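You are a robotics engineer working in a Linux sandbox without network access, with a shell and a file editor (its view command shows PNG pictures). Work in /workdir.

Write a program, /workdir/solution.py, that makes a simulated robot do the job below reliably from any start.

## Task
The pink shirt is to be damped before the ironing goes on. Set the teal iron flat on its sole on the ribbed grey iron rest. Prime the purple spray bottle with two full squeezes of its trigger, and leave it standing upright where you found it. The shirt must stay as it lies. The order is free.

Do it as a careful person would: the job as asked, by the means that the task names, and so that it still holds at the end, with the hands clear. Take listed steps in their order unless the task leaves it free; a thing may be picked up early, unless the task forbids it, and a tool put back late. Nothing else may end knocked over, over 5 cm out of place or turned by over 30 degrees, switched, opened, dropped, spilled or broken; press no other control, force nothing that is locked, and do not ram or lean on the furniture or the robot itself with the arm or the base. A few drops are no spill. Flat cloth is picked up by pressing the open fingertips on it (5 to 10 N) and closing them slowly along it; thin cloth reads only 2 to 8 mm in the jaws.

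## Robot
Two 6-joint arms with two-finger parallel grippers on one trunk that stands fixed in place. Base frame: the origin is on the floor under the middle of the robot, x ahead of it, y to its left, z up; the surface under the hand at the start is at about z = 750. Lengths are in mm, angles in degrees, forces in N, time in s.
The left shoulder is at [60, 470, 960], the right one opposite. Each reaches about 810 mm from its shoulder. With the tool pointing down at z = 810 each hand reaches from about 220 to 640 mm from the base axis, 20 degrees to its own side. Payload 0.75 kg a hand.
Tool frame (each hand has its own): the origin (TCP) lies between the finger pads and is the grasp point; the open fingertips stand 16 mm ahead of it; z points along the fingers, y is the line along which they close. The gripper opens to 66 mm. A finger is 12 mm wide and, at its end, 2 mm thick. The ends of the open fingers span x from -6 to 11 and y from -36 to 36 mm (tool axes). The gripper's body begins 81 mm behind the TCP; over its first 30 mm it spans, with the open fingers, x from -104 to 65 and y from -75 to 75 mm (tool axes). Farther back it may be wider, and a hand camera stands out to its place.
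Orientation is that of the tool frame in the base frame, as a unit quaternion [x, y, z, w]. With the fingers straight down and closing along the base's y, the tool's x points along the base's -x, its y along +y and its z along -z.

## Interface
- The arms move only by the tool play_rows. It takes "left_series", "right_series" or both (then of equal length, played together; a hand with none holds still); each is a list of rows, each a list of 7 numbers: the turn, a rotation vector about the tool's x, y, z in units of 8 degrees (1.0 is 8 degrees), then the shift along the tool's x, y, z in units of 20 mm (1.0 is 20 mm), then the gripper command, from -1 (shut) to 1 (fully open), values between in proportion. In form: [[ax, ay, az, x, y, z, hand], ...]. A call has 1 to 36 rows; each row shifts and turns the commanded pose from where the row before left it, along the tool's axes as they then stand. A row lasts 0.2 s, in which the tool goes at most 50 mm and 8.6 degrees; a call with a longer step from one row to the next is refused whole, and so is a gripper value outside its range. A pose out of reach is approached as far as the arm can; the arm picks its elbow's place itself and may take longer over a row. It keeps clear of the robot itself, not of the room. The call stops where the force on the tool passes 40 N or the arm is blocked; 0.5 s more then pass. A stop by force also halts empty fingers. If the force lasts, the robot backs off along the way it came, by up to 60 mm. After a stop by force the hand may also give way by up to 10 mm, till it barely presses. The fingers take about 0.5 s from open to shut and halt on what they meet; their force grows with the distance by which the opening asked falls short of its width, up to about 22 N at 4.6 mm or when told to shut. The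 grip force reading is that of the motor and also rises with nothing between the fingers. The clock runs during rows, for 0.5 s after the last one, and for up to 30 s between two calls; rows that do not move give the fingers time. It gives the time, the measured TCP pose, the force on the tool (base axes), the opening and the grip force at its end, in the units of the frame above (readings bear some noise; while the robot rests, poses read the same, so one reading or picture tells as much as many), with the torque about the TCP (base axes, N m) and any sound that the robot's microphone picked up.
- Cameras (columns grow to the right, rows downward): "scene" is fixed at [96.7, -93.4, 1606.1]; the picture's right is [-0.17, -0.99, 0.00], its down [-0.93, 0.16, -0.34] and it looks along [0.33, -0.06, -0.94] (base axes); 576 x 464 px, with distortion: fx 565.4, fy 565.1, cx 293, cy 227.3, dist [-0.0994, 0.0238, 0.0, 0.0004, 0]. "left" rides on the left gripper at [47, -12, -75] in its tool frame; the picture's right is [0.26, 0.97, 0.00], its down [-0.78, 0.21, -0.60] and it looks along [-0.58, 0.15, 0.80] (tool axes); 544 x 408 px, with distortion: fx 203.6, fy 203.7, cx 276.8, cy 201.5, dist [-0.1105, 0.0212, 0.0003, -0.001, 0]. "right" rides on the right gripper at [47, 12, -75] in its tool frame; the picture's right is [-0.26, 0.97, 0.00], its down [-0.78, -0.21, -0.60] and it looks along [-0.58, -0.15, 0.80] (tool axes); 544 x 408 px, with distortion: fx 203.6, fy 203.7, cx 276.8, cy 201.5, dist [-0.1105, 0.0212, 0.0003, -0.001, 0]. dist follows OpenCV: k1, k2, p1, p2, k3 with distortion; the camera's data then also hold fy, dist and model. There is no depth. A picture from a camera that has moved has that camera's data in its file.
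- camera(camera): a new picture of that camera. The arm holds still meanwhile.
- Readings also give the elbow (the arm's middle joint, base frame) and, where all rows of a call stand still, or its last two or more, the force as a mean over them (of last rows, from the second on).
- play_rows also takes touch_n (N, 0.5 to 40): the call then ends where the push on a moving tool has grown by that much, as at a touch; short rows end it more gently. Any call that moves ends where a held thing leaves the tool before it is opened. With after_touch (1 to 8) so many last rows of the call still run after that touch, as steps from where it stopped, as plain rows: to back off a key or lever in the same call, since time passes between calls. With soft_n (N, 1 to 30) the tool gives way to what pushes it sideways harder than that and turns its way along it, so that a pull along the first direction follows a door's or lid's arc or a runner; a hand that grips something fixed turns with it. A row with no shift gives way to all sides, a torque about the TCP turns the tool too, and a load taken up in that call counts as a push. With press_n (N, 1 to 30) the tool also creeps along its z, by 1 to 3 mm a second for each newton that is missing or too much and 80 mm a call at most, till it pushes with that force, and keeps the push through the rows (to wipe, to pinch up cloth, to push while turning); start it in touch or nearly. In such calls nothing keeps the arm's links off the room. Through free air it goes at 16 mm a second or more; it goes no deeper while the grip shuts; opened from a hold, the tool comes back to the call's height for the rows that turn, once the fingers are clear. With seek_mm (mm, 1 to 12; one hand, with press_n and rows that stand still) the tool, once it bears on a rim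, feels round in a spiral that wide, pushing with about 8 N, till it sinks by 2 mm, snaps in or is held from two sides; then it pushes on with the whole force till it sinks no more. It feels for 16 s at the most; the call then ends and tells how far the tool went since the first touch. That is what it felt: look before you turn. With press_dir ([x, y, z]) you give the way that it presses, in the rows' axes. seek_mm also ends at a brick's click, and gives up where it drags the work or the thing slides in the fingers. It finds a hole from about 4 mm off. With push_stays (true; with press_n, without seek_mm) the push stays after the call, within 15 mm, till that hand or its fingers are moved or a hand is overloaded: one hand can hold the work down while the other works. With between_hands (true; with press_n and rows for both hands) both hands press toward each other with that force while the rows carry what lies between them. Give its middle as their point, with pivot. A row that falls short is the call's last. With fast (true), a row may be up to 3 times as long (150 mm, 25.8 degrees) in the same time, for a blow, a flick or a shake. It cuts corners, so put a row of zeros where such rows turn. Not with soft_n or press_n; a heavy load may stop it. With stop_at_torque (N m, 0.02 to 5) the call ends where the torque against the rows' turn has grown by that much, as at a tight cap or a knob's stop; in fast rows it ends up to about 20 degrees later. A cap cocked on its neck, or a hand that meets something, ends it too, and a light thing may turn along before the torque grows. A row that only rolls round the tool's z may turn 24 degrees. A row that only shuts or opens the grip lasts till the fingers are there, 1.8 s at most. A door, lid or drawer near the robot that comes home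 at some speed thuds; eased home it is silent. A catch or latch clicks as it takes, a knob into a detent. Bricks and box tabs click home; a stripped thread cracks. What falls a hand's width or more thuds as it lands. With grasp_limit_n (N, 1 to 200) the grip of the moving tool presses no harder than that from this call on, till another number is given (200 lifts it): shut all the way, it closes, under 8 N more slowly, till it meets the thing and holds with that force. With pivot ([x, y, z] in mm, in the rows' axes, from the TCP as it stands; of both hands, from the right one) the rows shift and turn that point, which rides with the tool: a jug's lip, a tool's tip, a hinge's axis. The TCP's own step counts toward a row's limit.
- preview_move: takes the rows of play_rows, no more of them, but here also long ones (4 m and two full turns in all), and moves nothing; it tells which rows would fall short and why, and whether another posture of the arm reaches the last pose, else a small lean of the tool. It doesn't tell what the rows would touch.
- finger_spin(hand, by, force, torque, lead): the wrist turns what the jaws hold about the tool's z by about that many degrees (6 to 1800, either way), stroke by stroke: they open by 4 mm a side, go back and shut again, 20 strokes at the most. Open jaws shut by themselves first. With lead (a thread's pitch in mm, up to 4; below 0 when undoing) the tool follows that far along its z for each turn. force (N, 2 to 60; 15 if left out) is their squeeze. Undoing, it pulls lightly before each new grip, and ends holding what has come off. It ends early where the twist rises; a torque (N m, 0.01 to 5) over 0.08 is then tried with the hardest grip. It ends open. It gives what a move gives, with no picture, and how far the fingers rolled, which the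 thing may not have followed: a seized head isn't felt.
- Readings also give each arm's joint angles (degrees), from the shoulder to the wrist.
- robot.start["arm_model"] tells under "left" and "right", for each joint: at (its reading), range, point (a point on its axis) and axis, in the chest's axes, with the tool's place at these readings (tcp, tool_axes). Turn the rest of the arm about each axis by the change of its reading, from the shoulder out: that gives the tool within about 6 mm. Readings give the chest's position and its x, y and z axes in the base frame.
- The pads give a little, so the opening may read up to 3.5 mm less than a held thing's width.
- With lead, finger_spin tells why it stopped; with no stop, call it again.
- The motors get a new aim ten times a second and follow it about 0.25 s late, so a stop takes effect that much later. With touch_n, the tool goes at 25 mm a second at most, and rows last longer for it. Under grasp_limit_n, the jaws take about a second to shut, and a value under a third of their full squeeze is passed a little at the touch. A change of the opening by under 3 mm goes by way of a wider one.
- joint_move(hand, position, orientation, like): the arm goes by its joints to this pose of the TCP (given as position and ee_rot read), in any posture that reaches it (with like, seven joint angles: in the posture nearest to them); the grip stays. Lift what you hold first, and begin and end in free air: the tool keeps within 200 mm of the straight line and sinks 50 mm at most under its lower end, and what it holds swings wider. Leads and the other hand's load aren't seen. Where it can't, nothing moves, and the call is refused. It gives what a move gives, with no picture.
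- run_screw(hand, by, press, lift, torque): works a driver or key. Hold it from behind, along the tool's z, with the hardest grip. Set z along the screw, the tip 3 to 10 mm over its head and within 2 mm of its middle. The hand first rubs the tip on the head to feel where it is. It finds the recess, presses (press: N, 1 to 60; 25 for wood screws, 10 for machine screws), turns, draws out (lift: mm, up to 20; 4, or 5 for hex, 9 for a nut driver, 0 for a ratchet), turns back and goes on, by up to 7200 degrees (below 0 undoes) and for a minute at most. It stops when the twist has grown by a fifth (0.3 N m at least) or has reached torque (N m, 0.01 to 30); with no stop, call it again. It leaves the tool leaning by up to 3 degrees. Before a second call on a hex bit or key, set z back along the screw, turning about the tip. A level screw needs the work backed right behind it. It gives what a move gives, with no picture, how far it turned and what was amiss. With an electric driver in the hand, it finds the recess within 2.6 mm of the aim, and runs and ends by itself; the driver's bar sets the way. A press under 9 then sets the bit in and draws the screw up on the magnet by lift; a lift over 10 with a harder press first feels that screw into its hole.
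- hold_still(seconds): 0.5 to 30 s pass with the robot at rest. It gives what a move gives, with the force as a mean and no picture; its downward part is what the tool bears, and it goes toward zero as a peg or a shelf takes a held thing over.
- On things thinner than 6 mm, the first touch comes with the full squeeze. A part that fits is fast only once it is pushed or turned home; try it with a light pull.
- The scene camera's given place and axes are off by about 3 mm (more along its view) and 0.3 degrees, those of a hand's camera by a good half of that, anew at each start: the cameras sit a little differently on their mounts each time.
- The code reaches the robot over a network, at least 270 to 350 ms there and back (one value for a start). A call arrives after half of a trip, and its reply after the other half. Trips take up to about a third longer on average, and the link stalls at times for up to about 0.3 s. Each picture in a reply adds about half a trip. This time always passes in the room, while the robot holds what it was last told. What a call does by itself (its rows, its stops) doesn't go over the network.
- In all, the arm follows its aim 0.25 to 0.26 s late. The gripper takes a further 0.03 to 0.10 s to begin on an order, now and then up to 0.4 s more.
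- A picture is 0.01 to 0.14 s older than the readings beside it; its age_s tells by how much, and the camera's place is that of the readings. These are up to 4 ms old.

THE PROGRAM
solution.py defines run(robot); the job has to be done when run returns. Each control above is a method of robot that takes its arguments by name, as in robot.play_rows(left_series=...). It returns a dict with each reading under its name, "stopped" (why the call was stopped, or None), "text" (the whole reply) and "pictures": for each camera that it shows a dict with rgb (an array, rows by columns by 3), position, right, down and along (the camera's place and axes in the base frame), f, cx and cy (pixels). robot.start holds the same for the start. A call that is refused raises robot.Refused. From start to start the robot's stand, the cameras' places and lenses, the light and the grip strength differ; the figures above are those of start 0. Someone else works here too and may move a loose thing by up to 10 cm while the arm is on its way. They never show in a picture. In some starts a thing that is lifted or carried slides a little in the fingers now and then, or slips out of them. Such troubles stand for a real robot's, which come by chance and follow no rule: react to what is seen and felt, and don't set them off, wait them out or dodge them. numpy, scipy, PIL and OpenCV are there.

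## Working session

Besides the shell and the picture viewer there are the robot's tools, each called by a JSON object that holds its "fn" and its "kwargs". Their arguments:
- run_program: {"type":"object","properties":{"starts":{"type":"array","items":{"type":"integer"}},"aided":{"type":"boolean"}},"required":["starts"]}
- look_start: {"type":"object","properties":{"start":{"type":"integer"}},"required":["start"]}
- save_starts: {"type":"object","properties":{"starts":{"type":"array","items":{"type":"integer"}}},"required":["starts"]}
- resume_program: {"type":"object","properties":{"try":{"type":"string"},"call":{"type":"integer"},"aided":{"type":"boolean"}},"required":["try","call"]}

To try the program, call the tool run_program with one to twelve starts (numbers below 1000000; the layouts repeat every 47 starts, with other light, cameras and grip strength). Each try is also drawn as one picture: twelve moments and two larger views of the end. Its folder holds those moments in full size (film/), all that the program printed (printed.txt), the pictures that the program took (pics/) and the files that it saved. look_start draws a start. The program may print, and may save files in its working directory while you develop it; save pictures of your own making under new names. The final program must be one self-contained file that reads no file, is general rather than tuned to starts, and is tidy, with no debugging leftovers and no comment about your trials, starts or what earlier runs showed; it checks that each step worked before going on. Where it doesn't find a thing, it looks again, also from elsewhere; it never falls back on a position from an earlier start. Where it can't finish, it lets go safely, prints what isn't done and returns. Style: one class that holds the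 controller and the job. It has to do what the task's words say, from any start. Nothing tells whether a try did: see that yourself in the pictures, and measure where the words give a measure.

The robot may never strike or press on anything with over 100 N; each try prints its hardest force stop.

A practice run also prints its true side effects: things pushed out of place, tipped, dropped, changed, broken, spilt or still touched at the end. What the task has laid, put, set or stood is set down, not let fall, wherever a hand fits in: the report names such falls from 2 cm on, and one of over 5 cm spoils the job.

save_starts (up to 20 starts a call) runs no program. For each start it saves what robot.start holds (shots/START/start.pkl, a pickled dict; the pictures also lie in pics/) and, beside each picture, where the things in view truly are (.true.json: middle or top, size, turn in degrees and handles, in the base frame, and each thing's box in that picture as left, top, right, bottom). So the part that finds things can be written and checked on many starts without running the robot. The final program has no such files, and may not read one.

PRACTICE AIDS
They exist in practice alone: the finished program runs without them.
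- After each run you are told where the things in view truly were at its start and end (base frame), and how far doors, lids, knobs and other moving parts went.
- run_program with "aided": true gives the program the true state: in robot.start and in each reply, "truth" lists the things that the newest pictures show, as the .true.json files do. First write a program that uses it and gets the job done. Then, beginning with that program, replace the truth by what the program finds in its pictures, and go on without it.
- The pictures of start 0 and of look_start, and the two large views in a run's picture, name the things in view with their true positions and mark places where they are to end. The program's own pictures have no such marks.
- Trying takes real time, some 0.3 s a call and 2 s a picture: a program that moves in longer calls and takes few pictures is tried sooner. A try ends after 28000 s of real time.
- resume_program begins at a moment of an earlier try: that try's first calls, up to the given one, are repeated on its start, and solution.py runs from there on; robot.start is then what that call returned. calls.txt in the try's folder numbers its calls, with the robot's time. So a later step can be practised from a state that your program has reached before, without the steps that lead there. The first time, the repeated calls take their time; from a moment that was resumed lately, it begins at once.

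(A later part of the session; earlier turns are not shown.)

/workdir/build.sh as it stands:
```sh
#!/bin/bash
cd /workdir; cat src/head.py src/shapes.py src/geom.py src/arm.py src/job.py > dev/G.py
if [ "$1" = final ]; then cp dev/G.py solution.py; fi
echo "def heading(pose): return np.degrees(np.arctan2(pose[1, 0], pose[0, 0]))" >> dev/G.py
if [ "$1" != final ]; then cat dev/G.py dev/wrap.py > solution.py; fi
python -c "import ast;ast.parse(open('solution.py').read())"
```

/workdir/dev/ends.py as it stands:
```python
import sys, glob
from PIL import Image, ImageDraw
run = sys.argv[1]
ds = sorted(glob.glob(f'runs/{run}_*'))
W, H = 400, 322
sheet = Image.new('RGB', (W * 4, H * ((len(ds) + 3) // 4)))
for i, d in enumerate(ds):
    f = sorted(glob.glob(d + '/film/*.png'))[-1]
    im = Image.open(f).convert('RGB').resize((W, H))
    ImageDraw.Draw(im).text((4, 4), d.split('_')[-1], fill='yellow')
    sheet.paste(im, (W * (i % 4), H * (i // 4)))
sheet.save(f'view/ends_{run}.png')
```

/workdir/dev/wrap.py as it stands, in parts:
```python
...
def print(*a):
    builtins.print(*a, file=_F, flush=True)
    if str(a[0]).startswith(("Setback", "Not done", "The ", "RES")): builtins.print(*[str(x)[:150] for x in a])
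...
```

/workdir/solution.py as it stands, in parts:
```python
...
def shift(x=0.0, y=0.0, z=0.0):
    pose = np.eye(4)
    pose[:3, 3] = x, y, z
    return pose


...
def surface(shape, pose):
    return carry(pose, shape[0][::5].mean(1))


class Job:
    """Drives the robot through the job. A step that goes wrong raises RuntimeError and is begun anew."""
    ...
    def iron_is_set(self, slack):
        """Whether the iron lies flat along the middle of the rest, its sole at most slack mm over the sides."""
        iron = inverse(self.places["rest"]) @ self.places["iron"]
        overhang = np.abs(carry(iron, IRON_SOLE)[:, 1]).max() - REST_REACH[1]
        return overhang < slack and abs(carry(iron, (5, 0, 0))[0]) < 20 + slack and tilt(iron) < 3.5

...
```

View /workdir/view/ends_031.png

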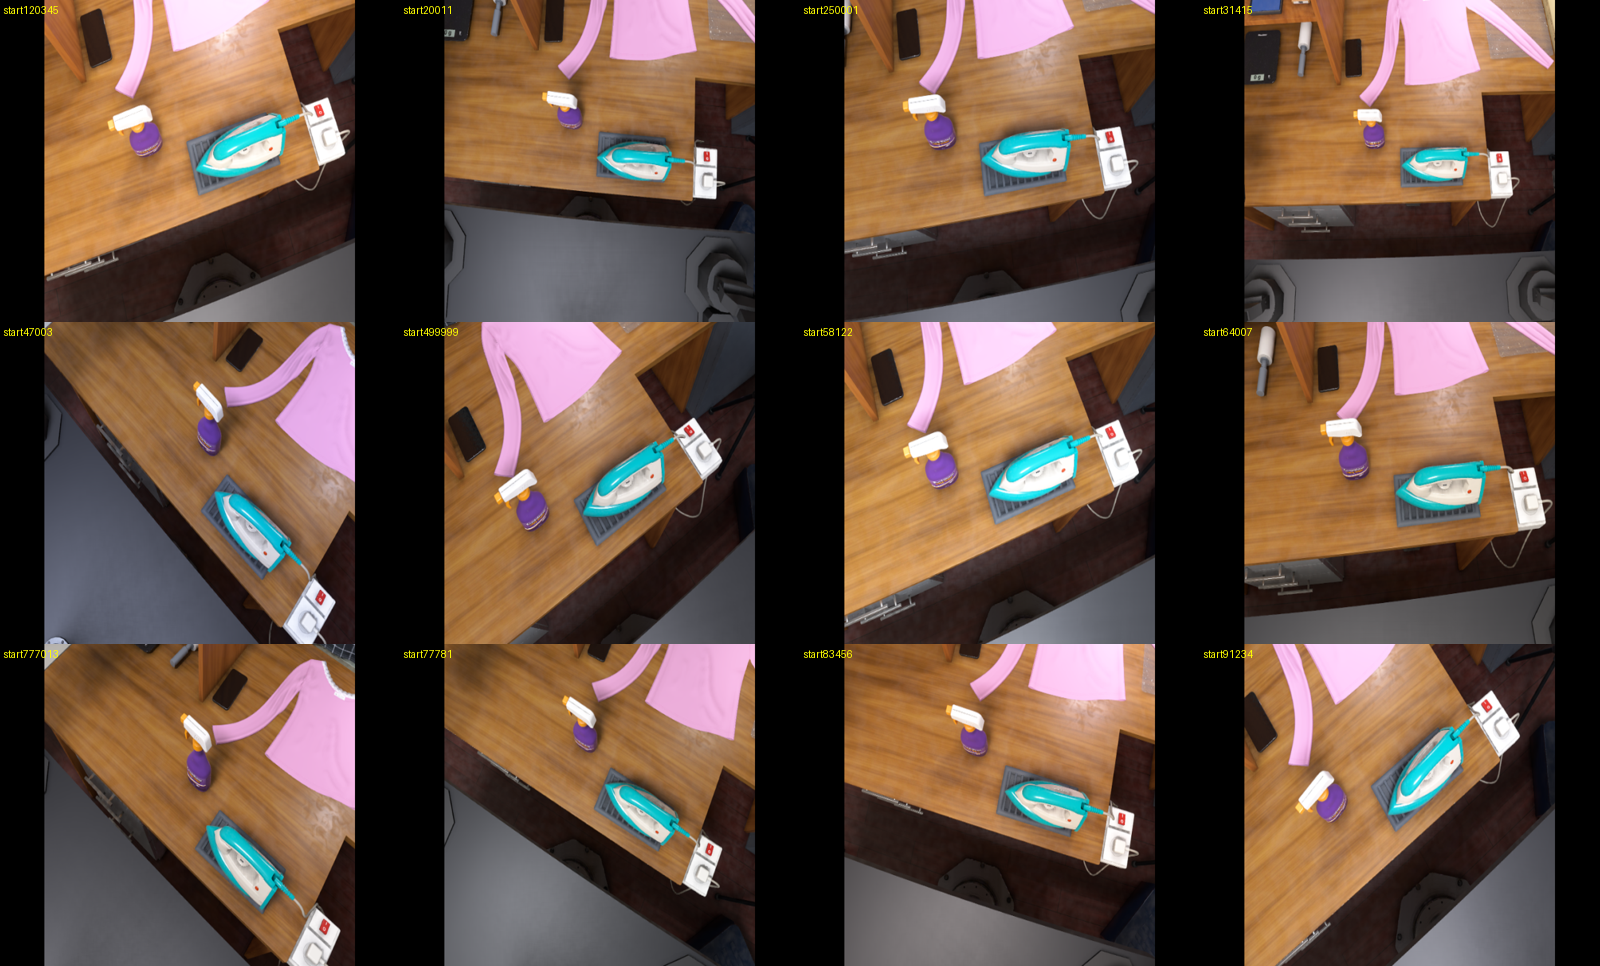

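{"fn": "run_program", "kwargs": {"starts": [2101,2102,2103,2104,2105,2106,2107,2108,2109,2110,2111,2112]}}

```text
start 2101: the program ran to its end; ended at 146 s after 75 calls; force stops 0; side effects: none; picture: runs/032_start2101/film.png
truly, at the start (base frame, mm): iron middle [510.0, -57.0, 817.0], turned 179.0 degrees; silicone iron rest middle [410.0, -180.0, 755.0], turned -90.0 degrees; linen spray trigger middle [500.0, 89.0, 930.0], turned to -0.0 degrees (shut 0.0, open 20.0); linen spray middle [500.0, 58.0, 862.0], turned -90.0 degrees; heat dial middle [525.0, -57.0, 817.0], turned to 0.0 degrees (shut 0.0, open 270.0); cord guard middle [652.0, -60.0, 842.0], turned to -10.0 degrees (shut -10.0, open 100.0); iron plug middle [360.0, -470.0, 755.0], turned 0.0 degrees
truly, at the end (base frame, mm): iron middle [415.0, -185.0, 820.0], turned 93.0 degrees; silicone iron rest middle [410.0, -181.0, 755.0], turned -90.0 degrees; linen spray trigger middle [500.0, 92.0, 930.0], turned to -0.0 degrees (shut 0.0, open 20.0); cord guard middle [423.0, -323.0, 861.0], turned to -7.7 degrees (shut -10.0, open 100.0); iron plug middle [360.0, -470.0, 755.0], turned 0.0 degrees; socket switch middle [432.0, -463.0, 752.0], turned to 12.0 degrees (shut -12.0, open 12.0); heat dial middle [416.0, -200.0, 822.0], turned to 0.0 degrees (shut 0.0, open 270.0)
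truly, parts that move: linen spray trigger turns from 0 (shut) to 20 (open) degrees: -0 at the start, -0 to 20 on the way, -0 at the end; heat dial turns from 0 (shut) to 270 (open) degrees: 0 at the start, 0 to 0 on the way, 0 at the end; cord guard turns from -10 (shut) to 100 (open) degrees: -10 at the start, -10 to -6 on the way, -7.7 at the end; socket switch turns from -12 (shut) to 12 (open) degrees: 12 at the start, 12 to 12 on the way, 12 at the end

start 2102: the program ran to its end; ended at 195 s after 101 calls; force stops 0; side effects: none; picture: runs/032_start2102/film.png
truly, at the start (base frame, mm): iron middle [510.0, -7.0, 817.0], turned 179.0 degrees; silicone iron rest middle [410.0, -130.0, 755.0], turned -90.0 degrees; linen spray trigger middle [500.0, 139.0, 930.0], turned to -0.0 degrees (shut 0.0, open 20.0); linen spray middle [500.0, 108.0, 862.0], turned -90.0 degrees; heat dial middle [525.0, -7.0, 817.0], turned to 0.0 degrees (shut 0.0, open 270.0); cord guard middle [652.0, -10.0, 842.0], turned to -10.0 degrees (shut -10.0, open 100.0); iron plug middle [360.0, -420.0, 755.0], turned 0.0 degrees; socket switch middle [432.0, -413.0, 752.0], turned to 12.0 degrees (shut -12.0, open 12.0)
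truly, at the end (base frame, mm): iron middle [408.0, -135.0, 820.0], turned 90.0 degrees; silicone iron rest middle [410.0, -130.0, 755.0], turned -90.0 degrees; linen spray trigger middle [496.0, 148.0, 930.0], turned to -0.0 degrees (shut 0.0, open 20.0); cord guard middle [408.0, -273.0, 861.0], turned to -7.9 degrees (shut -10.0, open 100.0); iron plug middle [360.0, -420.0, 755.0], turned 0.0 degrees; socket switch middle [432.0, -413.0, 752.0], turned to 12.0 degrees (shut -12.0, open 12.0); heat dial middle [408.0, -150.0, 822.0], turned to 0.0 degrees (shut 0.0, open 270.0)
truly, parts that move: linen spray trigger turns from 0 (shut) to 20 (open) degrees: -0 at the start, -0 to 20 on the way, -0 at the end; heat dial turns from 0 (shut) to 270 (open) degrees: 0 at the start, 0 to 0 on the way, 0 at the end; cord guard turns from -10 (shut) to 100 (open) degrees: -10 at the start, -10 to -4.2 on the way, -7.9 at the end; socket switch turns from -12 (shut) to 12 (open) degrees: 12 at the start, 12 to 12 on the way, 12 at the end

start 2103: the program ran to its end; ended at 139 s after 68 calls; force stops 0; side effects: none; picture: runs/032_start2103/film.png
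truly, at the start (base frame, mm): iron middle [560.0, -57.0, 817.0], turned 179.0 degrees; silicone iron rest middle [460.0, -180.0, 755.0], turned -90.0 degrees; linen spray trigger middle [550.0, 89.0, 930.0], turned to -0.0 degrees (shut 0.0, open 20.0); linen spray middle [550.0, 58.0, 862.0], turned -90.0 degrees; heat dial middle [575.0, -57.0, 817.0], turned to 0.0 degrees (shut 0.0, open 270.0); iron plug middle [410.0, -470.0, 755.0], turned 0.0 degrees; cord guard middle [702.0, -60.0, 842.0], turned to -10.0 degrees (shut -10.0, open 100.0)
truly, at the end (base frame, mm): iron middle [444.0, -187.0, 820.0], turned 91.0 degrees; silicone iron rest middle [460.0, -180.0, 755.0], turned -90.0 degrees; linen spray trigger middle [544.0, 87.0, 930.0], turned to -0.0 degrees (shut 0.0, open 20.0); cord guard middle [446.0, -326.0, 863.0], turned to -4.3 degrees (shut -10.0, open 100.0); iron plug middle [410.0, -470.0, 755.0], turned 0.0 degrees; socket switch middle [482.0, -463.0, 752.0], turned to 12.0 degrees (shut -12.0, open 12.0); heat dial middle [444.0, -202.0, 822.0], turned to 0.0 degrees (shut 0.0, open 270.0)
truly, parts that move: linen spray trigger turns from 0 (shut) to 20 (open) degrees: -0 at the start, -0 to 20 on the way, -0 at the end; heat dial turns from 0 (shut) to 270 (open) degrees: 0 at the start, 0 to 0 on the way, 0 at the end; cord guard turns from -10 (shut) to 100 (open) degrees: -10 at the start, -10 to -3.1 on the way, -4.3 at the end; socket switch turns from -12 (shut) to 12 (open) degrees: 12 at the start, 12 to 12 on the way, 12 at the end

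start 2104: the program ran to its end; ended at 147 s after 76 calls; force stops 0; side effects: none; picture: runs/032_start2104/film.png
truly, at the start (base frame, mm): iron middle [460.0, -57.0, 817.0], turned 179.0 degrees; silicone iron rest middle [360.0, -180.0, 755.0], turned -90.0 degrees; linen spray trigger middle [450.0, 89.0, 930.0], turned to -0.0 degrees (shut 0.0, open 20.0); linen spray middle [450.0, 58.0, 862.0], turned -90.0 degrees; heat dial middle [475.0, -57.0, 817.0], turned to 0.0 degrees (shut 0.0, open 270.0); cord guard middle [602.0, -60.0, 842.0], turned to -10.0 degrees (shut -10.0, open 100.0); iron plug middle [310.0, -470.0, 755.0], turned 0.0 degrees; rubber stamp middle [720.0, 270.0, 1149.0], turned -90.0 degrees; socket switch middle [382.0, -463.0, 752.0], turned to 12.0 degrees (shut -12.0, open 12.0)
truly, at the end (base frame, mm): iron middle [349.0, -174.0, 820.0], turned 90.0 degrees; silicone iron rest middle [359.0, -181.0, 755.0], turned -90.0 degrees; linen spray trigger middle [451.0, 92.0, 930.0], turned to -0.0 degrees (shut 0.0, open 20.0); cord guard middle [349.0, -312.0, 861.0], turned to -8.5 degrees (shut -10.0, open 100.0); iron plug middle [310.0, -470.0, 755.0], turned 0.0 degrees; socket switch middle [382.0, -463.0, 752.0], turned to 12.0 degrees (shut -12.0, open 12.0); heat dial middle [349.0, -189.0, 822.0], turned to 0.0 degrees (shut 0.0, open 270.0)
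truly, parts that move: linen spray trigger turns from 0 (shut) to 20 (open) degrees: -0 at the start, -0 to 20 on the way, -0 at the end; heat dial turns from 0 (shut) to 270 (open) degrees: 0 at the start, 0 to 0 on the way, 0 at the end; cord guard turns from -10 (shut) to 100 (open) degrees: -10 at the start, -10 to -6.9 on the way, -8.5 at the end; socket switch turns from -12 (shut) to 12 (open) degrees: 12 at the start, 12 to 12 on the way, 12 at the end

start 2105: the program ran to its end; ended at 205 s after 106 calls; force stops 0; side effects: none; picture: runs/032_start2105/film.png
truly, at the start (base frame, mm): iron middle [510.0, -57.0, 817.0], turned 179.0 degrees; silicone iron rest middle [410.0, -180.0, 755.0], turned -90.0 degrees; linen spray trigger middle [500.0, 89.0, 930.0], turned to -0.0 degrees (shut 0.0, open 20.0); linen spray middle [500.0, 58.0, 862.0], turned -90.0 degrees; heat dial middle [525.0, -57.0, 817.0], turned to 0.0 degrees (shut 0.0, open 270.0); socket switch middle [432.0, -463.0, 752.0], turned to 12.0 degrees (shut -12.0, open 12.0); iron plug middle [360.0, -470.0, 755.0], turned 0.0 degrees; cord guard middle [652.0, -60.0, 842.0], turned to -10.0 degrees (shut -10.0, open 100.0); iron cord middle [546.0, -409.0, 616.0]
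truly, at the end (base frame, mm): iron middle [413.0, -185.0, 820.0], turned 91.0 degrees; silicone iron rest middle [410.0, -180.0, 755.0], turned -90.0 degrees; linen spray trigger middle [501.0, 92.0, 930.0], turned to -0.0 degrees (shut 0.0, open 20.0); cord guard middle [415.0, -324.0, 862.0], turned to -7.2 degrees (shut -10.0, open 100.0); iron plug middle [360.0, -470.0, 755.0], turned 0.0 degrees; socket switch middle [432.0, -463.0, 752.0], turned to 12.0 degrees (shut -12.0, open 12.0); heat dial middle [413.0, -200.0, 822.0], turned to 0.0 degrees (shut 0.0, open 270.0)
truly, parts that move: linen spray trigger turns from 0 (shut) to 20 (open) degrees: -0 at the start, -0 to 20 on the way, -0 at the end; heat dial turns from 0 (shut) to 270 (open) degrees: 0 at the start, 0 to 0 on the way, 0 at the end; socket switch turns from -12 (shut) to 12 (open) degrees: 12 at the start, 12 to 12 on the way, 12 at the end; cord guard turns from -10 (shut) to 100 (open) degrees: -10 at the start, -10 to -7.2 on the way, -7.2 at the end

start 2106: the program ran to its end; ended at 218 s after 111 calls; force stops 0; side effects: none; picture: runs/032_start2106/film.png
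truly, at the start (base frame, mm): iron middle [510.0, -7.0, 817.0], turned 179.0 degrees; silicone iron rest middle [410.0, -130.0, 755.0], turned -90.0 degrees; linen spray trigger middle [500.0, 139.0, 930.0], turned to -0.0 degrees (shut 0.0, open 20.0); linen spray middle [500.0, 108.0, 862.0], turned -90.0 degrees; heat dial middle [525.0, -7.0, 817.0], turned to 0.0 degrees (shut 0.0, open 270.0); iron plug middle [360.0, -420.0, 755.0], turned 0.0 degrees; socket switch middle [432.0, -413.0, 752.0], turned to 12.0 degrees (shut -12.0, open 12.0); cord guard middle [652.0, -10.0, 842.0], turned to -10.0 degrees (shut -10.0, open 100.0)
truly, at the end (base frame, mm): iron middle [410.0, -134.0, 820.0], turned 90.0 degrees; silicone iron rest middle [410.0, -130.0, 755.0], turned -90.0 degrees; linen spray trigger middle [500.0, 141.0, 930.0], turned to -0.0 degrees (shut 0.0, open 20.0); cord guard middle [411.0, -273.0, 861.0], turned to -8.1 degrees (shut -10.0, open 100.0); iron plug middle [360.0, -420.0, 755.0], turned 0.0 degrees; socket switch middle [432.0, -413.0, 752.0], turned to 12.0 degrees (shut -12.0, open 12.0)
truly, parts that move: linen spray trigger turns from 0 (shut) to 20 (open) degrees: -0 at the start, -0 to 20 on the way, -0 at the end; heat dial turns from 0 (shut) to 270 (open) degrees: 0 at the start, 0 to 0 on the way, 0 at the end; socket switch turns from -12 (shut) to 12 (open) degrees: 12 at the start, 12 to 12 on the way, 12 at the end; cord guard turns from -10 (shut) to 100 (open) degrees: -10 at the start, -10 to -6.5 on the way, -8.1 at the end

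start 2107: the program ran to its end; ended at 141 s after 71 calls; force stops 0; side effects: none; picture: runs/032_start2107/film.png
truly, at the start (base frame, mm): iron middle [460.0, -57.0, 817.0], turned 179.0 degrees; silicone iron rest middle [360.0, -180.0, 755.0], turned -90.0 degrees; linen spray trigger middle [450.0, 89.0, 930.0], turned to -0.0 degrees (shut 0.0, open 20.0); linen spray middle [450.0, 58.0, 862.0], turned -90.0 degrees; heat dial middle [475.0, -57.0, 817.0], turned to 0.0 degrees (shut 0.0, open 270.0); iron plug middle [310.0, -470.0, 755.0], turned 0.0 degrees; socket switch middle [382.0, -463.0, 752.0], turned to 12.0 degrees (shut -12.0, open 12.0); cord guard middle [602.0, -60.0, 842.0], turned to -10.0 degrees (shut -10.0, open 100.0)
truly, at the end (base frame, mm): iron middle [351.0, -192.0, 820.0], turned 93.0 degrees; silicone iron rest middle [360.0, -180.0, 755.0], turned -90.0 degrees; linen spray trigger middle [447.0, 94.0, 930.0], turned to -0.0 degrees (shut 0.0, open 20.0); cord guard middle [358.0, -331.0, 861.0], turned to -7.8 degrees (shut -10.0, open 100.0); iron plug middle [310.0, -470.0, 755.0], turned 0.0 degrees; socket switch middle [382.0, -463.0, 752.0], turned to 12.0 degrees (shut -12.0, open 12.0); heat dial middle [352.0, -207.0, 822.0], turned to 0.0 degrees (shut 0.0, open 270.0)
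truly, parts that move: linen spray trigger turns from 0 (shut) to 20 (open) degrees: -0 at the start, -0 to 20 on the way, -0 at the end; heat dial turns from 0 (shut) to 270 (open) degrees: 0 at the start, 0 to 0 on the way, 0 at the end; socket switch turns from -12 (shut) to 12 (open) degrees: 12 at the start, 12 to 12 on the way, 12 at the end; cord guard turns from -10 (shut) to 100 (open) degrees: -10 at the start, -10 to -7.8 on the way, -7.8 at the end

start 2108: the program ran to its end; ended at 145 s after 72 calls; force stops 0; side effects: none; picture: runs/032_start2108/film.png
truly, at the start (base frame, mm): iron middle [510.0, -57.0, 817.0], turned 179.0 degrees; silicone iron rest middle [410.0, -180.0, 755.0], turned -90.0 degrees; linen spray trigger middle [500.0, 89.0, 930.0], turned to -0.0 degrees (shut 0.0, open 20.0); linen spray middle [500.0, 58.0, 862.0], turned -90.0 degrees; heat dial middle [525.0, -57.0, 817.0], turned to 0.0 degrees (shut 0.0, open 270.0); cord guard middle [652.0, -60.0, 842.0], turned to -10.0 degrees (shut -10.0, open 100.0); iron plug middle [360.0, -470.0, 755.0], turned 0.0 degrees; socket switch middle [432.0, -463.0, 752.0], turned to 12.0 degrees (shut -12.0, open 12.0)
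truly, at the end (base frame, mm): iron middle [416.0, -180.0, 820.0], turned 88.0 degrees; silicone iron rest middle [410.0, -180.0, 755.0], turned -90.0 degrees; linen spray trigger middle [501.0, 90.0, 930.0], turned to -0.0 degrees (shut 0.0, open 20.0); cord guard middle [410.0, -318.0, 862.0], turned to -6.2 degrees (shut -10.0, open 100.0); iron plug middle [360.0, -470.0, 755.0], turned 0.0 degrees; socket switch middle [432.0, -463.0, 752.0], turned to 12.0 degrees (shut -12.0, open 12.0); heat dial middle [415.0, -195.0, 822.0], turned to 0.0 degrees (shut 0.0, open 270.0)
truly, parts that move: linen spray trigger turns from 0 (shut) to 20 (open) degrees: -0 at the start, -0 to 20 on the way, -0 at the end; heat dial turns from 0 (shut) to 270 (open) degrees: 0 at the start, 0 to 0 on the way, 0 at the end; cord guard turns from -10 (shut) to 100 (open) degrees: -10 at the start, -10 to -2.4 on the way, -6.2 at the end; socket switch turns from -12 (shut) to 12 (open) degrees: 12 at the start, 12 to 12 on the way, 12 at the end

start 2109: the program ran to its end; ended at 134 s after 69 calls; force stops 0; side effects: none; picture: runs/032_start2109/film.png
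truly, at the start (base frame, mm): iron middle [510.0, -7.0, 817.0], turned 179.0 degrees; silicone iron rest middle [410.0, -130.0, 755.0], turned -90.0 degrees; linen spray trigger middle [500.0, 139.0, 930.0], turned to -0.0 degrees (shut 0.0, open 20.0); linen spray middle [500.0, 108.0, 862.0], turned -90.0 degrees; heat dial middle [525.0, -7.0, 817.0], turned to 0.0 degrees (shut 0.0, open 270.0); iron plug middle [360.0, -420.0, 755.0], turned 0.0 degrees; socket switch middle [432.0, -413.0, 752.0], turned to 12.0 degrees (shut -12.0, open 12.0); cord guard middle [652.0, -10.0, 842.0], turned to -10.0 degrees (shut -10.0, open 100.0)
truly, at the end (base frame, mm): iron middle [410.0, -136.0, 820.0], turned 93.0 degrees; silicone iron rest middle [409.0, -130.0, 755.0], turned -90.0 degrees; linen spray trigger middle [499.0, 139.0, 930.0], turned to -0.0 degrees (shut 0.0, open 20.0); cord guard middle [416.0, -275.0, 864.0], turned to -3.6 degrees (shut -10.0, open 100.0); iron plug middle [360.0, -420.0, 755.0], turned 0.0 degrees; socket switch middle [432.0, -413.0, 752.0], turned to 12.0 degrees (shut -12.0, open 12.0); heat dial middle [410.0, -151.0, 822.0], turned to 0.0 degrees (shut 0.0, open 270.0)
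truly, parts that move: linen spray trigger turns from 0 (shut) to 20 (open) degrees: -0 at the start, -0 to 20 on the way, -0 at the end; heat dial turns from 0 (shut) to 270 (open) degrees: 0 at the start, 0 to 0 on the way, 0 at the end; socket switch turns from -12 (shut) to 12 (open) degrees: 12 at the start, 12 to 12 on the way, 12 at the end; cord guard turns from -10 (shut) to 100 (open) degrees: -10 at the start, -10 to -3.6 on the way, -3.6 at the end

start 2110: the program ran to its end; ended at 146 s after 71 calls; force stops 0; side effects: none; picture: runs/032_start2110/film.png
truly, at the start (base frame, mm): iron middle [510.0, -57.0, 817.0], turned 179.0 degrees; silicone iron rest middle [410.0, -180.0, 755.0], turned -90.0 degrees; linen spray trigger middle [500.0, 89.0, 930.0], turned to -0.0 degrees (shut 0.0, open 20.0); heat dial middle [525.0, -57.0, 817.0], turned to 0.0 degrees (shut 0.0, open 270.0); linen spray middle [500.0, 58.0, 862.0], turned -90.0 degrees; cord guard middle [652.0, -60.0, 842.0], turned to -10.0 degrees (shut -10.0, open 100.0); iron plug middle [360.0, -470.0, 755.0], turned 0.0 degrees; socket switch middle [432.0, -463.0, 752.0], turned to 12.0 degrees (shut -12.0, open 12.0)
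truly, at the end (base frame, mm): iron middle [408.0, -182.0, 820.0], turned 90.0 degrees; silicone iron rest middle [410.0, -180.0, 755.0], turned -90.0 degrees; linen spray trigger middle [499.0, 94.0, 930.0], turned to -0.0 degrees (shut 0.0, open 20.0); cord guard middle [407.0, -321.0, 863.0], turned to -4.9 degrees (shut -10.0, open 100.0); iron plug middle [360.0, -470.0, 755.0], turned 0.0 degrees; socket switch middle [432.0, -463.0, 752.0], turned to 12.0 degrees (shut -12.0, open 12.0); heat dial middle [408.0, -197.0, 822.0], turned to 0.0 degrees (shut 0.0, open 270.0)
truly, parts that move: linen spray trigger turns from 0 (shut) to 20 (open) degrees: -0 at the start, -0 to 20 on the way, -0 at the end; heat dial turns from 0 (shut) to 270 (open) degrees: 0 at the start, 0 to 0 on the way, 0 at the end; cord guard turns from -10 (shut) to 100 (open) degrees: -10 at the start, -10 to -3.6 on the way, -4.9 at the end; socket switch turns from -12 (shut) to 12 (open) degrees: 12 at the start, 12 to 12 on the way, 12 at the end

start 2111: the program ran to its end; ended at 199 s after 98 calls; force stops 0; side effects: none; picture: runs/032_start2111/film.png
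truly, at the start (base frame, mm): iron middle [510.0, -7.0, 817.0], turned 179.0 degrees; silicone iron rest middle [410.0, -130.0, 755.0], turned -90.0 degrees; linen spray trigger middle [500.0, 139.0, 930.0], turned to -0.0 degrees (shut 0.0, open 20.0); linen spray middle [500.0, 108.0, 862.0], turned -90.0 degrees; heat dial middle [525.0, -7.0, 817.0], turned to 0.0 degrees (shut 0.0, open 270.0); iron plug middle [360.0, -420.0, 755.0], turned 0.0 degrees; cord guard middle [652.0, -10.0, 842.0], turned to -10.0 degrees (shut -10.0, open 100.0); socket switch middle [432.0, -413.0, 752.0], turned to 12.0 degrees (shut -12.0, open 12.0)
truly, at the end (base frame, mm): iron middle [419.0, -134.0, 820.0], turned 90.0 degrees; silicone iron rest middle [409.0, -130.0, 755.0], turned -90.0 degrees; linen spray trigger middle [497.0, 145.0, 930.0], turned to -0.0 degrees (shut 0.0, open 20.0); cord guard middle [420.0, -273.0, 862.0], turned to -6.1 degrees (shut -10.0, open 100.0); iron plug middle [360.0, -420.0, 755.0], turned 0.0 degrees; socket switch middle [432.0, -413.0, 752.0], turned to 12.0 degrees (shut -12.0, open 12.0)
truly, parts that move: linen spray trigger turns from 0 (shut) to 20 (open) degrees: -0 at the start, -0 to 20 on the way, -0 at the end; heat dial turns from 0 (shut) to 270 (open) degrees: 0 at the start, 0 to 0 on the way, 0 at the end; cord guard turns from -10 (shut) to 100 (open) degrees: -10 at the start, -10 to 1.9 on the way, -6.1 at the end; socket switch turns from -12 (shut) to 12 (open) degrees: 12 at the start, 12 to 12 on the way, 12 at the end
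Setback: the iron's handle has crept toward the fingertips

start 2112: the program ran to its end; ended at 148 s after 74 calls; force stops 0; side effects: none; picture: runs/032_start2112/film.png
truly, at the start (base frame, mm): iron middle [510.0, -57.0, 817.0], turned 179.0 degrees; silicone iron rest middle [410.0, -180.0, 755.0], turned -90.0 degrees; linen spray trigger middle [500.0, 89.0, 930.0], turned to -0.0 degrees (shut 0.0, open 20.0); linen spray middle [500.0, 58.0, 862.0], turned -90.0 degrees; heat dial middle [525.0, -57.0, 817.0], turned to 0.0 degrees (shut 0.0, open 270.0); iron plug middle [360.0, -470.0, 755.0], turned 0.0 degrees; socket switch middle [432.0, -463.0, 752.0], turned to 12.0 degrees (shut -12.0, open 12.0); cord guard middle [652.0, -60.0, 842.0], turned to -10.0 degrees (shut -10.0, open 100.0)
truly, at the end (base frame, mm): iron middle [413.0, -176.0, 820.0], turned 90.0 degrees; silicone iron rest middle [409.0, -180.0, 755.0], turned -90.0 degrees; linen spray trigger middle [498.0, 94.0, 930.0], turned to -0.0 degrees (shut 0.0, open 20.0); cord guard middle [413.0, -315.0, 862.0], turned to -6.7 degrees (shut -10.0, open 100.0); iron plug middle [360.0, -470.0, 755.0], turned 0.0 degrees; socket switch middle [432.0, -463.0, 752.0], turned to 12.0 degrees (shut -12.0, open 12.0); heat dial middle [413.0, -191.0, 822.0], turned to 0.0 degrees (shut 0.0, open 270.0)
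truly, parts that move: linen spray trigger turns from 0 (shut) to 20 (open) degrees: -0 at the start, -0 to 20 on the way, -0 at the end; heat dial turns from 0 (shut) to 270 (open) degrees: 0 at the start, 0 to 0 on the way, 0 at the end; socket switch turns from -12 (shut) to 12 (open) degrees: 12 at the start, 12 to 12 on the way, 12 at the end; cord guard turns from -10 (shut) to 100 (open) degrees: -10 at the start, -10 to -3.7 on the way, -6.7 at the end
```

```bash
cd /workdir && md5sum solution.py && python dev/ends.py 032 && for d in runs/032_*; do [ -s $d/printed.txt ] && echo "$d: $(cat $d/printed.txt)"; done; true
```

```text
95909445cdd04cd4c841a3ad04d81492  solution.py
runs/032_start2111: Setback: the iron's handle has crept toward the fingertips
```

View /workdir/view/ends_032.png

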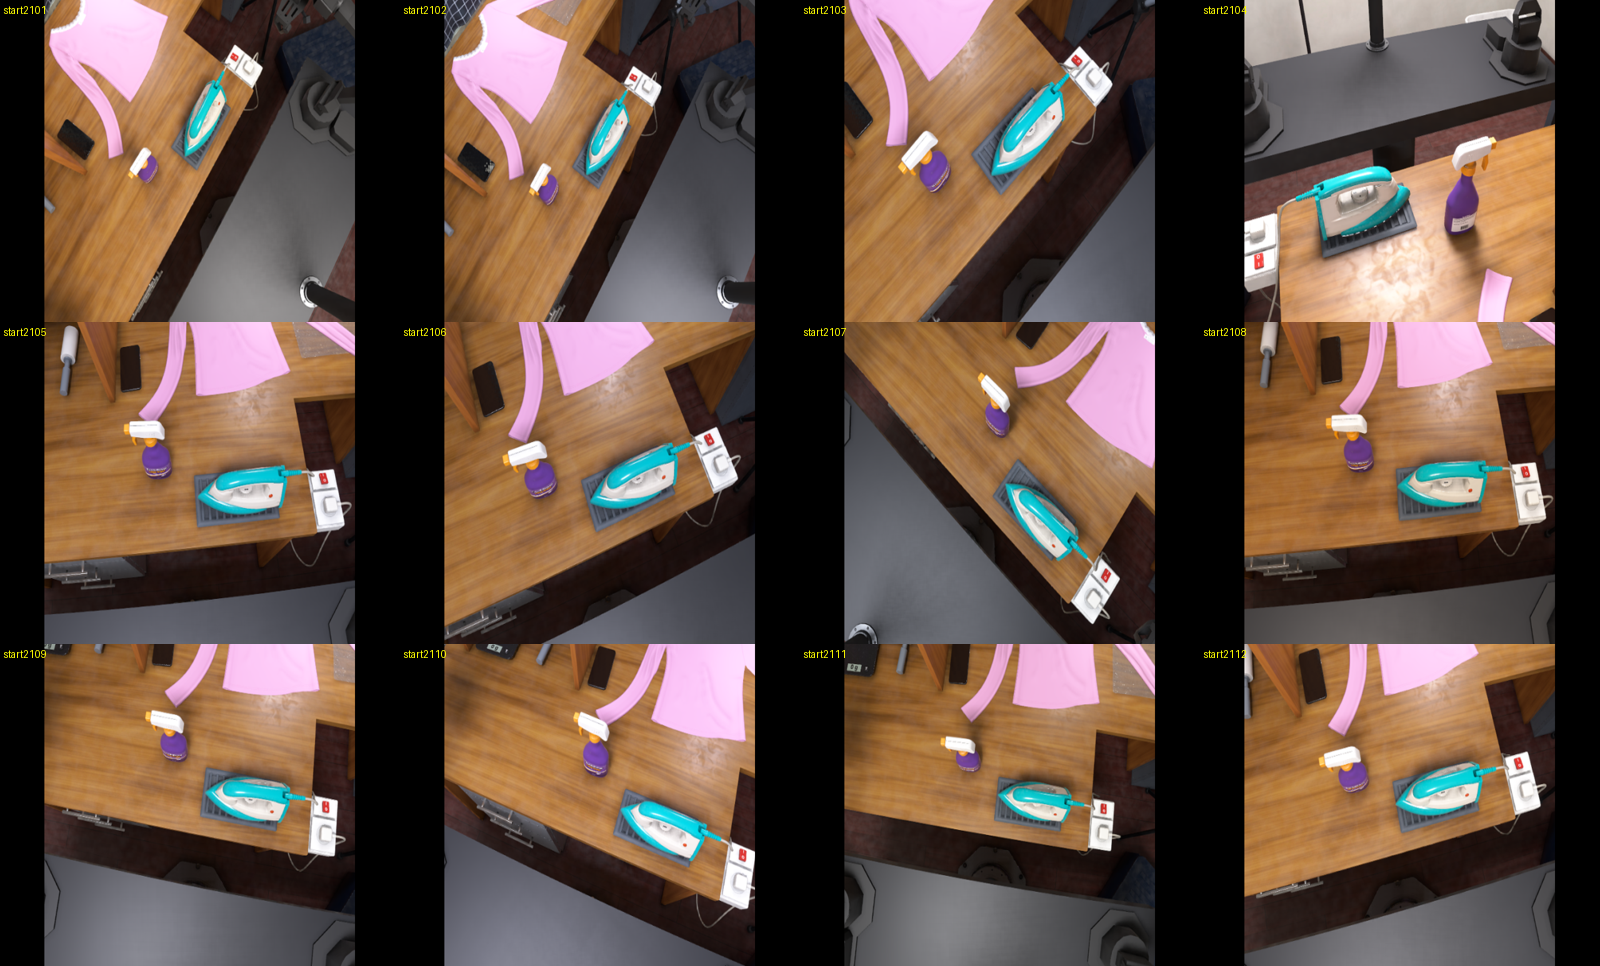

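View /workdir/runs/032_start2111/film.png

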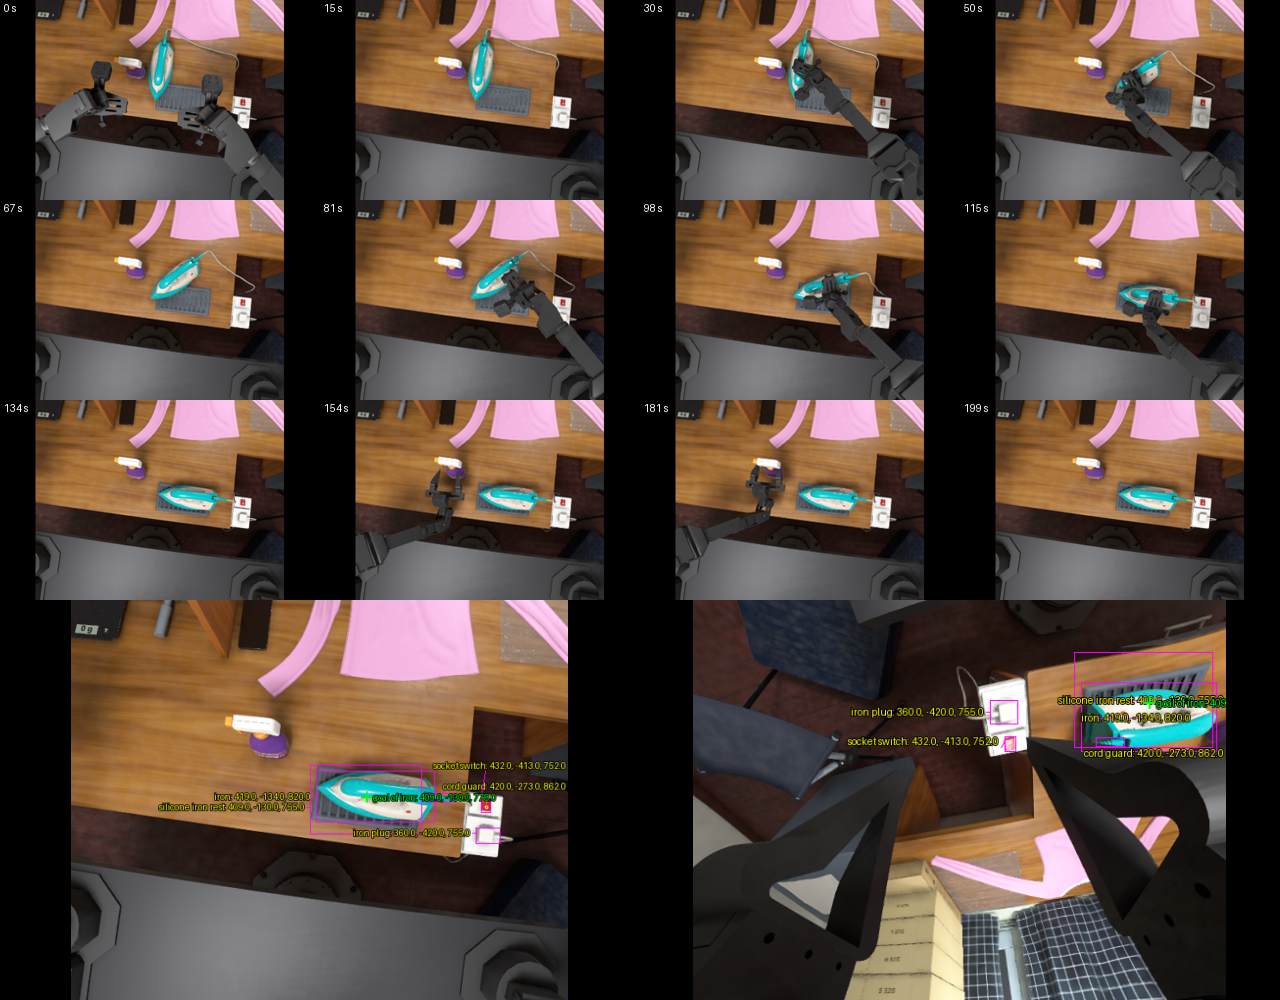

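```bash
cd /workdir && cp solution.py dev/final_v1.py && cat src/head.py && cat > dev/stale.py <<'EOF'


# ---- development: one remembered place is made stale, as if the thing had been moved after the look ----
_survey = Job.survey
def _stale_survey(s):
    _survey(s)
    if not hasattr(s, "_case"):
        s._rng = np.random.default_rng(int(abs(sum(s.robot.start["pictures"]["scene"]["position"])) * 1000))
        s._case = ["iron", "iron", "bottle", "rest", "late bottle", "late bottle"][s._rng.integers(6)]
    if s._case is None or s._case == "late bottle" and not s.iron_is_set(-3):
        return
    name = s._case.split()[-1]
    for _ in range(300):
        angle, far = s._rng.uniform(0, 2 * np.pi), s._rng.uniform(30, 100)
        step = far * np.array([np.cos(angle), np.sin(angle)])
        places = dict(s.places, **{name: shift(*step) @ s.places[name]})
        others = [n for n in places if n != name]
        if places[name][0, 3] > s.places["rest"][0, 3] - 25 and all(
                cdist(surface(s.shapes[name], places[name])[:, :2], surface(s.shapes[n], places[n])[:, :2]).min() > 8
                for n in others):
            break
    print("RES stale", s._case, step)
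    s.places, s._case = places, None
Job.survey = _stale_survey
EOF
./build.sh && cat dev/stale.py >> solution.py && python -c "import ast;ast.parse(open('solution.py').read())" && cat dev/sum.py | head -40
```

```text
"""Set the iron flat on its rest and prime the spray bottle with two squeezes of its trigger.

Things are found by fitting coloured shape models to the pictures: the scene camera tells where
they are in the room, and a hand's own camera tells where they are relative to its fingers.
Poses are 4 x 4 matrices; lengths are in mm, angles in degrees.
"""
import contextlib
import itertools

import cv2
import numpy as np
from scipy.interpolate import CubicSpline, make_interp_spline
from scipy.spatial.distance import cdist
from scipy.spatial.transform import Rotation

TABLE = 750
REST_HEIGHT = 11
REST_REACH = np.array([125, 65])  # half its length and width
HANDLE_HEIGHT = 103
IRON_BALANCE = -28  # where along the iron its centre of mass lies
FULL_OPENING = 66
SHOULDER, ELBOW, WRIST = 1, 3, 5
FRICTION = np.array([0.15, 1.15, 0, 0.5, 0.2, 0.3, 0.2])  # by this much each joint trails its aim
LOAD_SAG = np.array([0, 1.5, 0, 0.4, 0, 0, 0])  # what the iron's weight adds
MOST_SAG = np.array([1, 3.2, 0, 2, 3, 4, 2])
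WRIST_CENTRE = (0, 0, -200)
BEARING_REACH = 430  # with its wrist farther out than this, the shoulder cannot raise the iron
FINGER_BOXES = [((-5, 0, 8), (11, 4, 16)), ((-9, 1, -5), (13, 10, 8)), ((-15, 2, -22), (17, 16, -5)),
                ((-22, 3, -42), (21, 25, -22)), ((-28, 6, -81), (30, 36, -42))]
BODY_BOXES = [((-28, -69, -81), (30, 69, -62)), ((-104, -75, -200), (65, 75, -81)), ((30, -30, -110), (75, 30, -70))]
STANDING = (20, 20, 0.1, 0.1, 0.1, 10)  # the spread of the pose of a thing that stands on the table
OTHER, VAGUE, TEAL, PURPLE, WHITE, ORANGE, GREY, BLACK = range(1, 9)

"""sum.py NNN: one line per try of a batch"""
import sys,glob,re
for run in sorted(glob.glob(f'runs/{sys.argv[1]}_*'),key=lambda r:int(r.split('start')[1])):
    t=open(run+'/log.txt').read()
    sh=[float(x) for x in re.findall(r'track .* share ([\d.]+)',t)]
    un=re.findall(r'unmoved (\w+) ([\d.]+) ([\d.]+) \[\s*(\S+)\s+(\S+)',t)
    print(run[5:], 'passes',len(re.findall('^PLAN [lr]',t,re.M)),'tracks',len(sh),'min',sorted(sh)[:3],'| iron',[f'{float(a):.2f}/{float(b):.2f}/{float(x):.0f},{float(y):.0f}' for n,a,b,x,y in un if n=='iron'],'bottle',[f'{float(a):.2f}/{float(b):.2f}' for n,a,b,x,y in un if n=='bottle'][-1:])
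```

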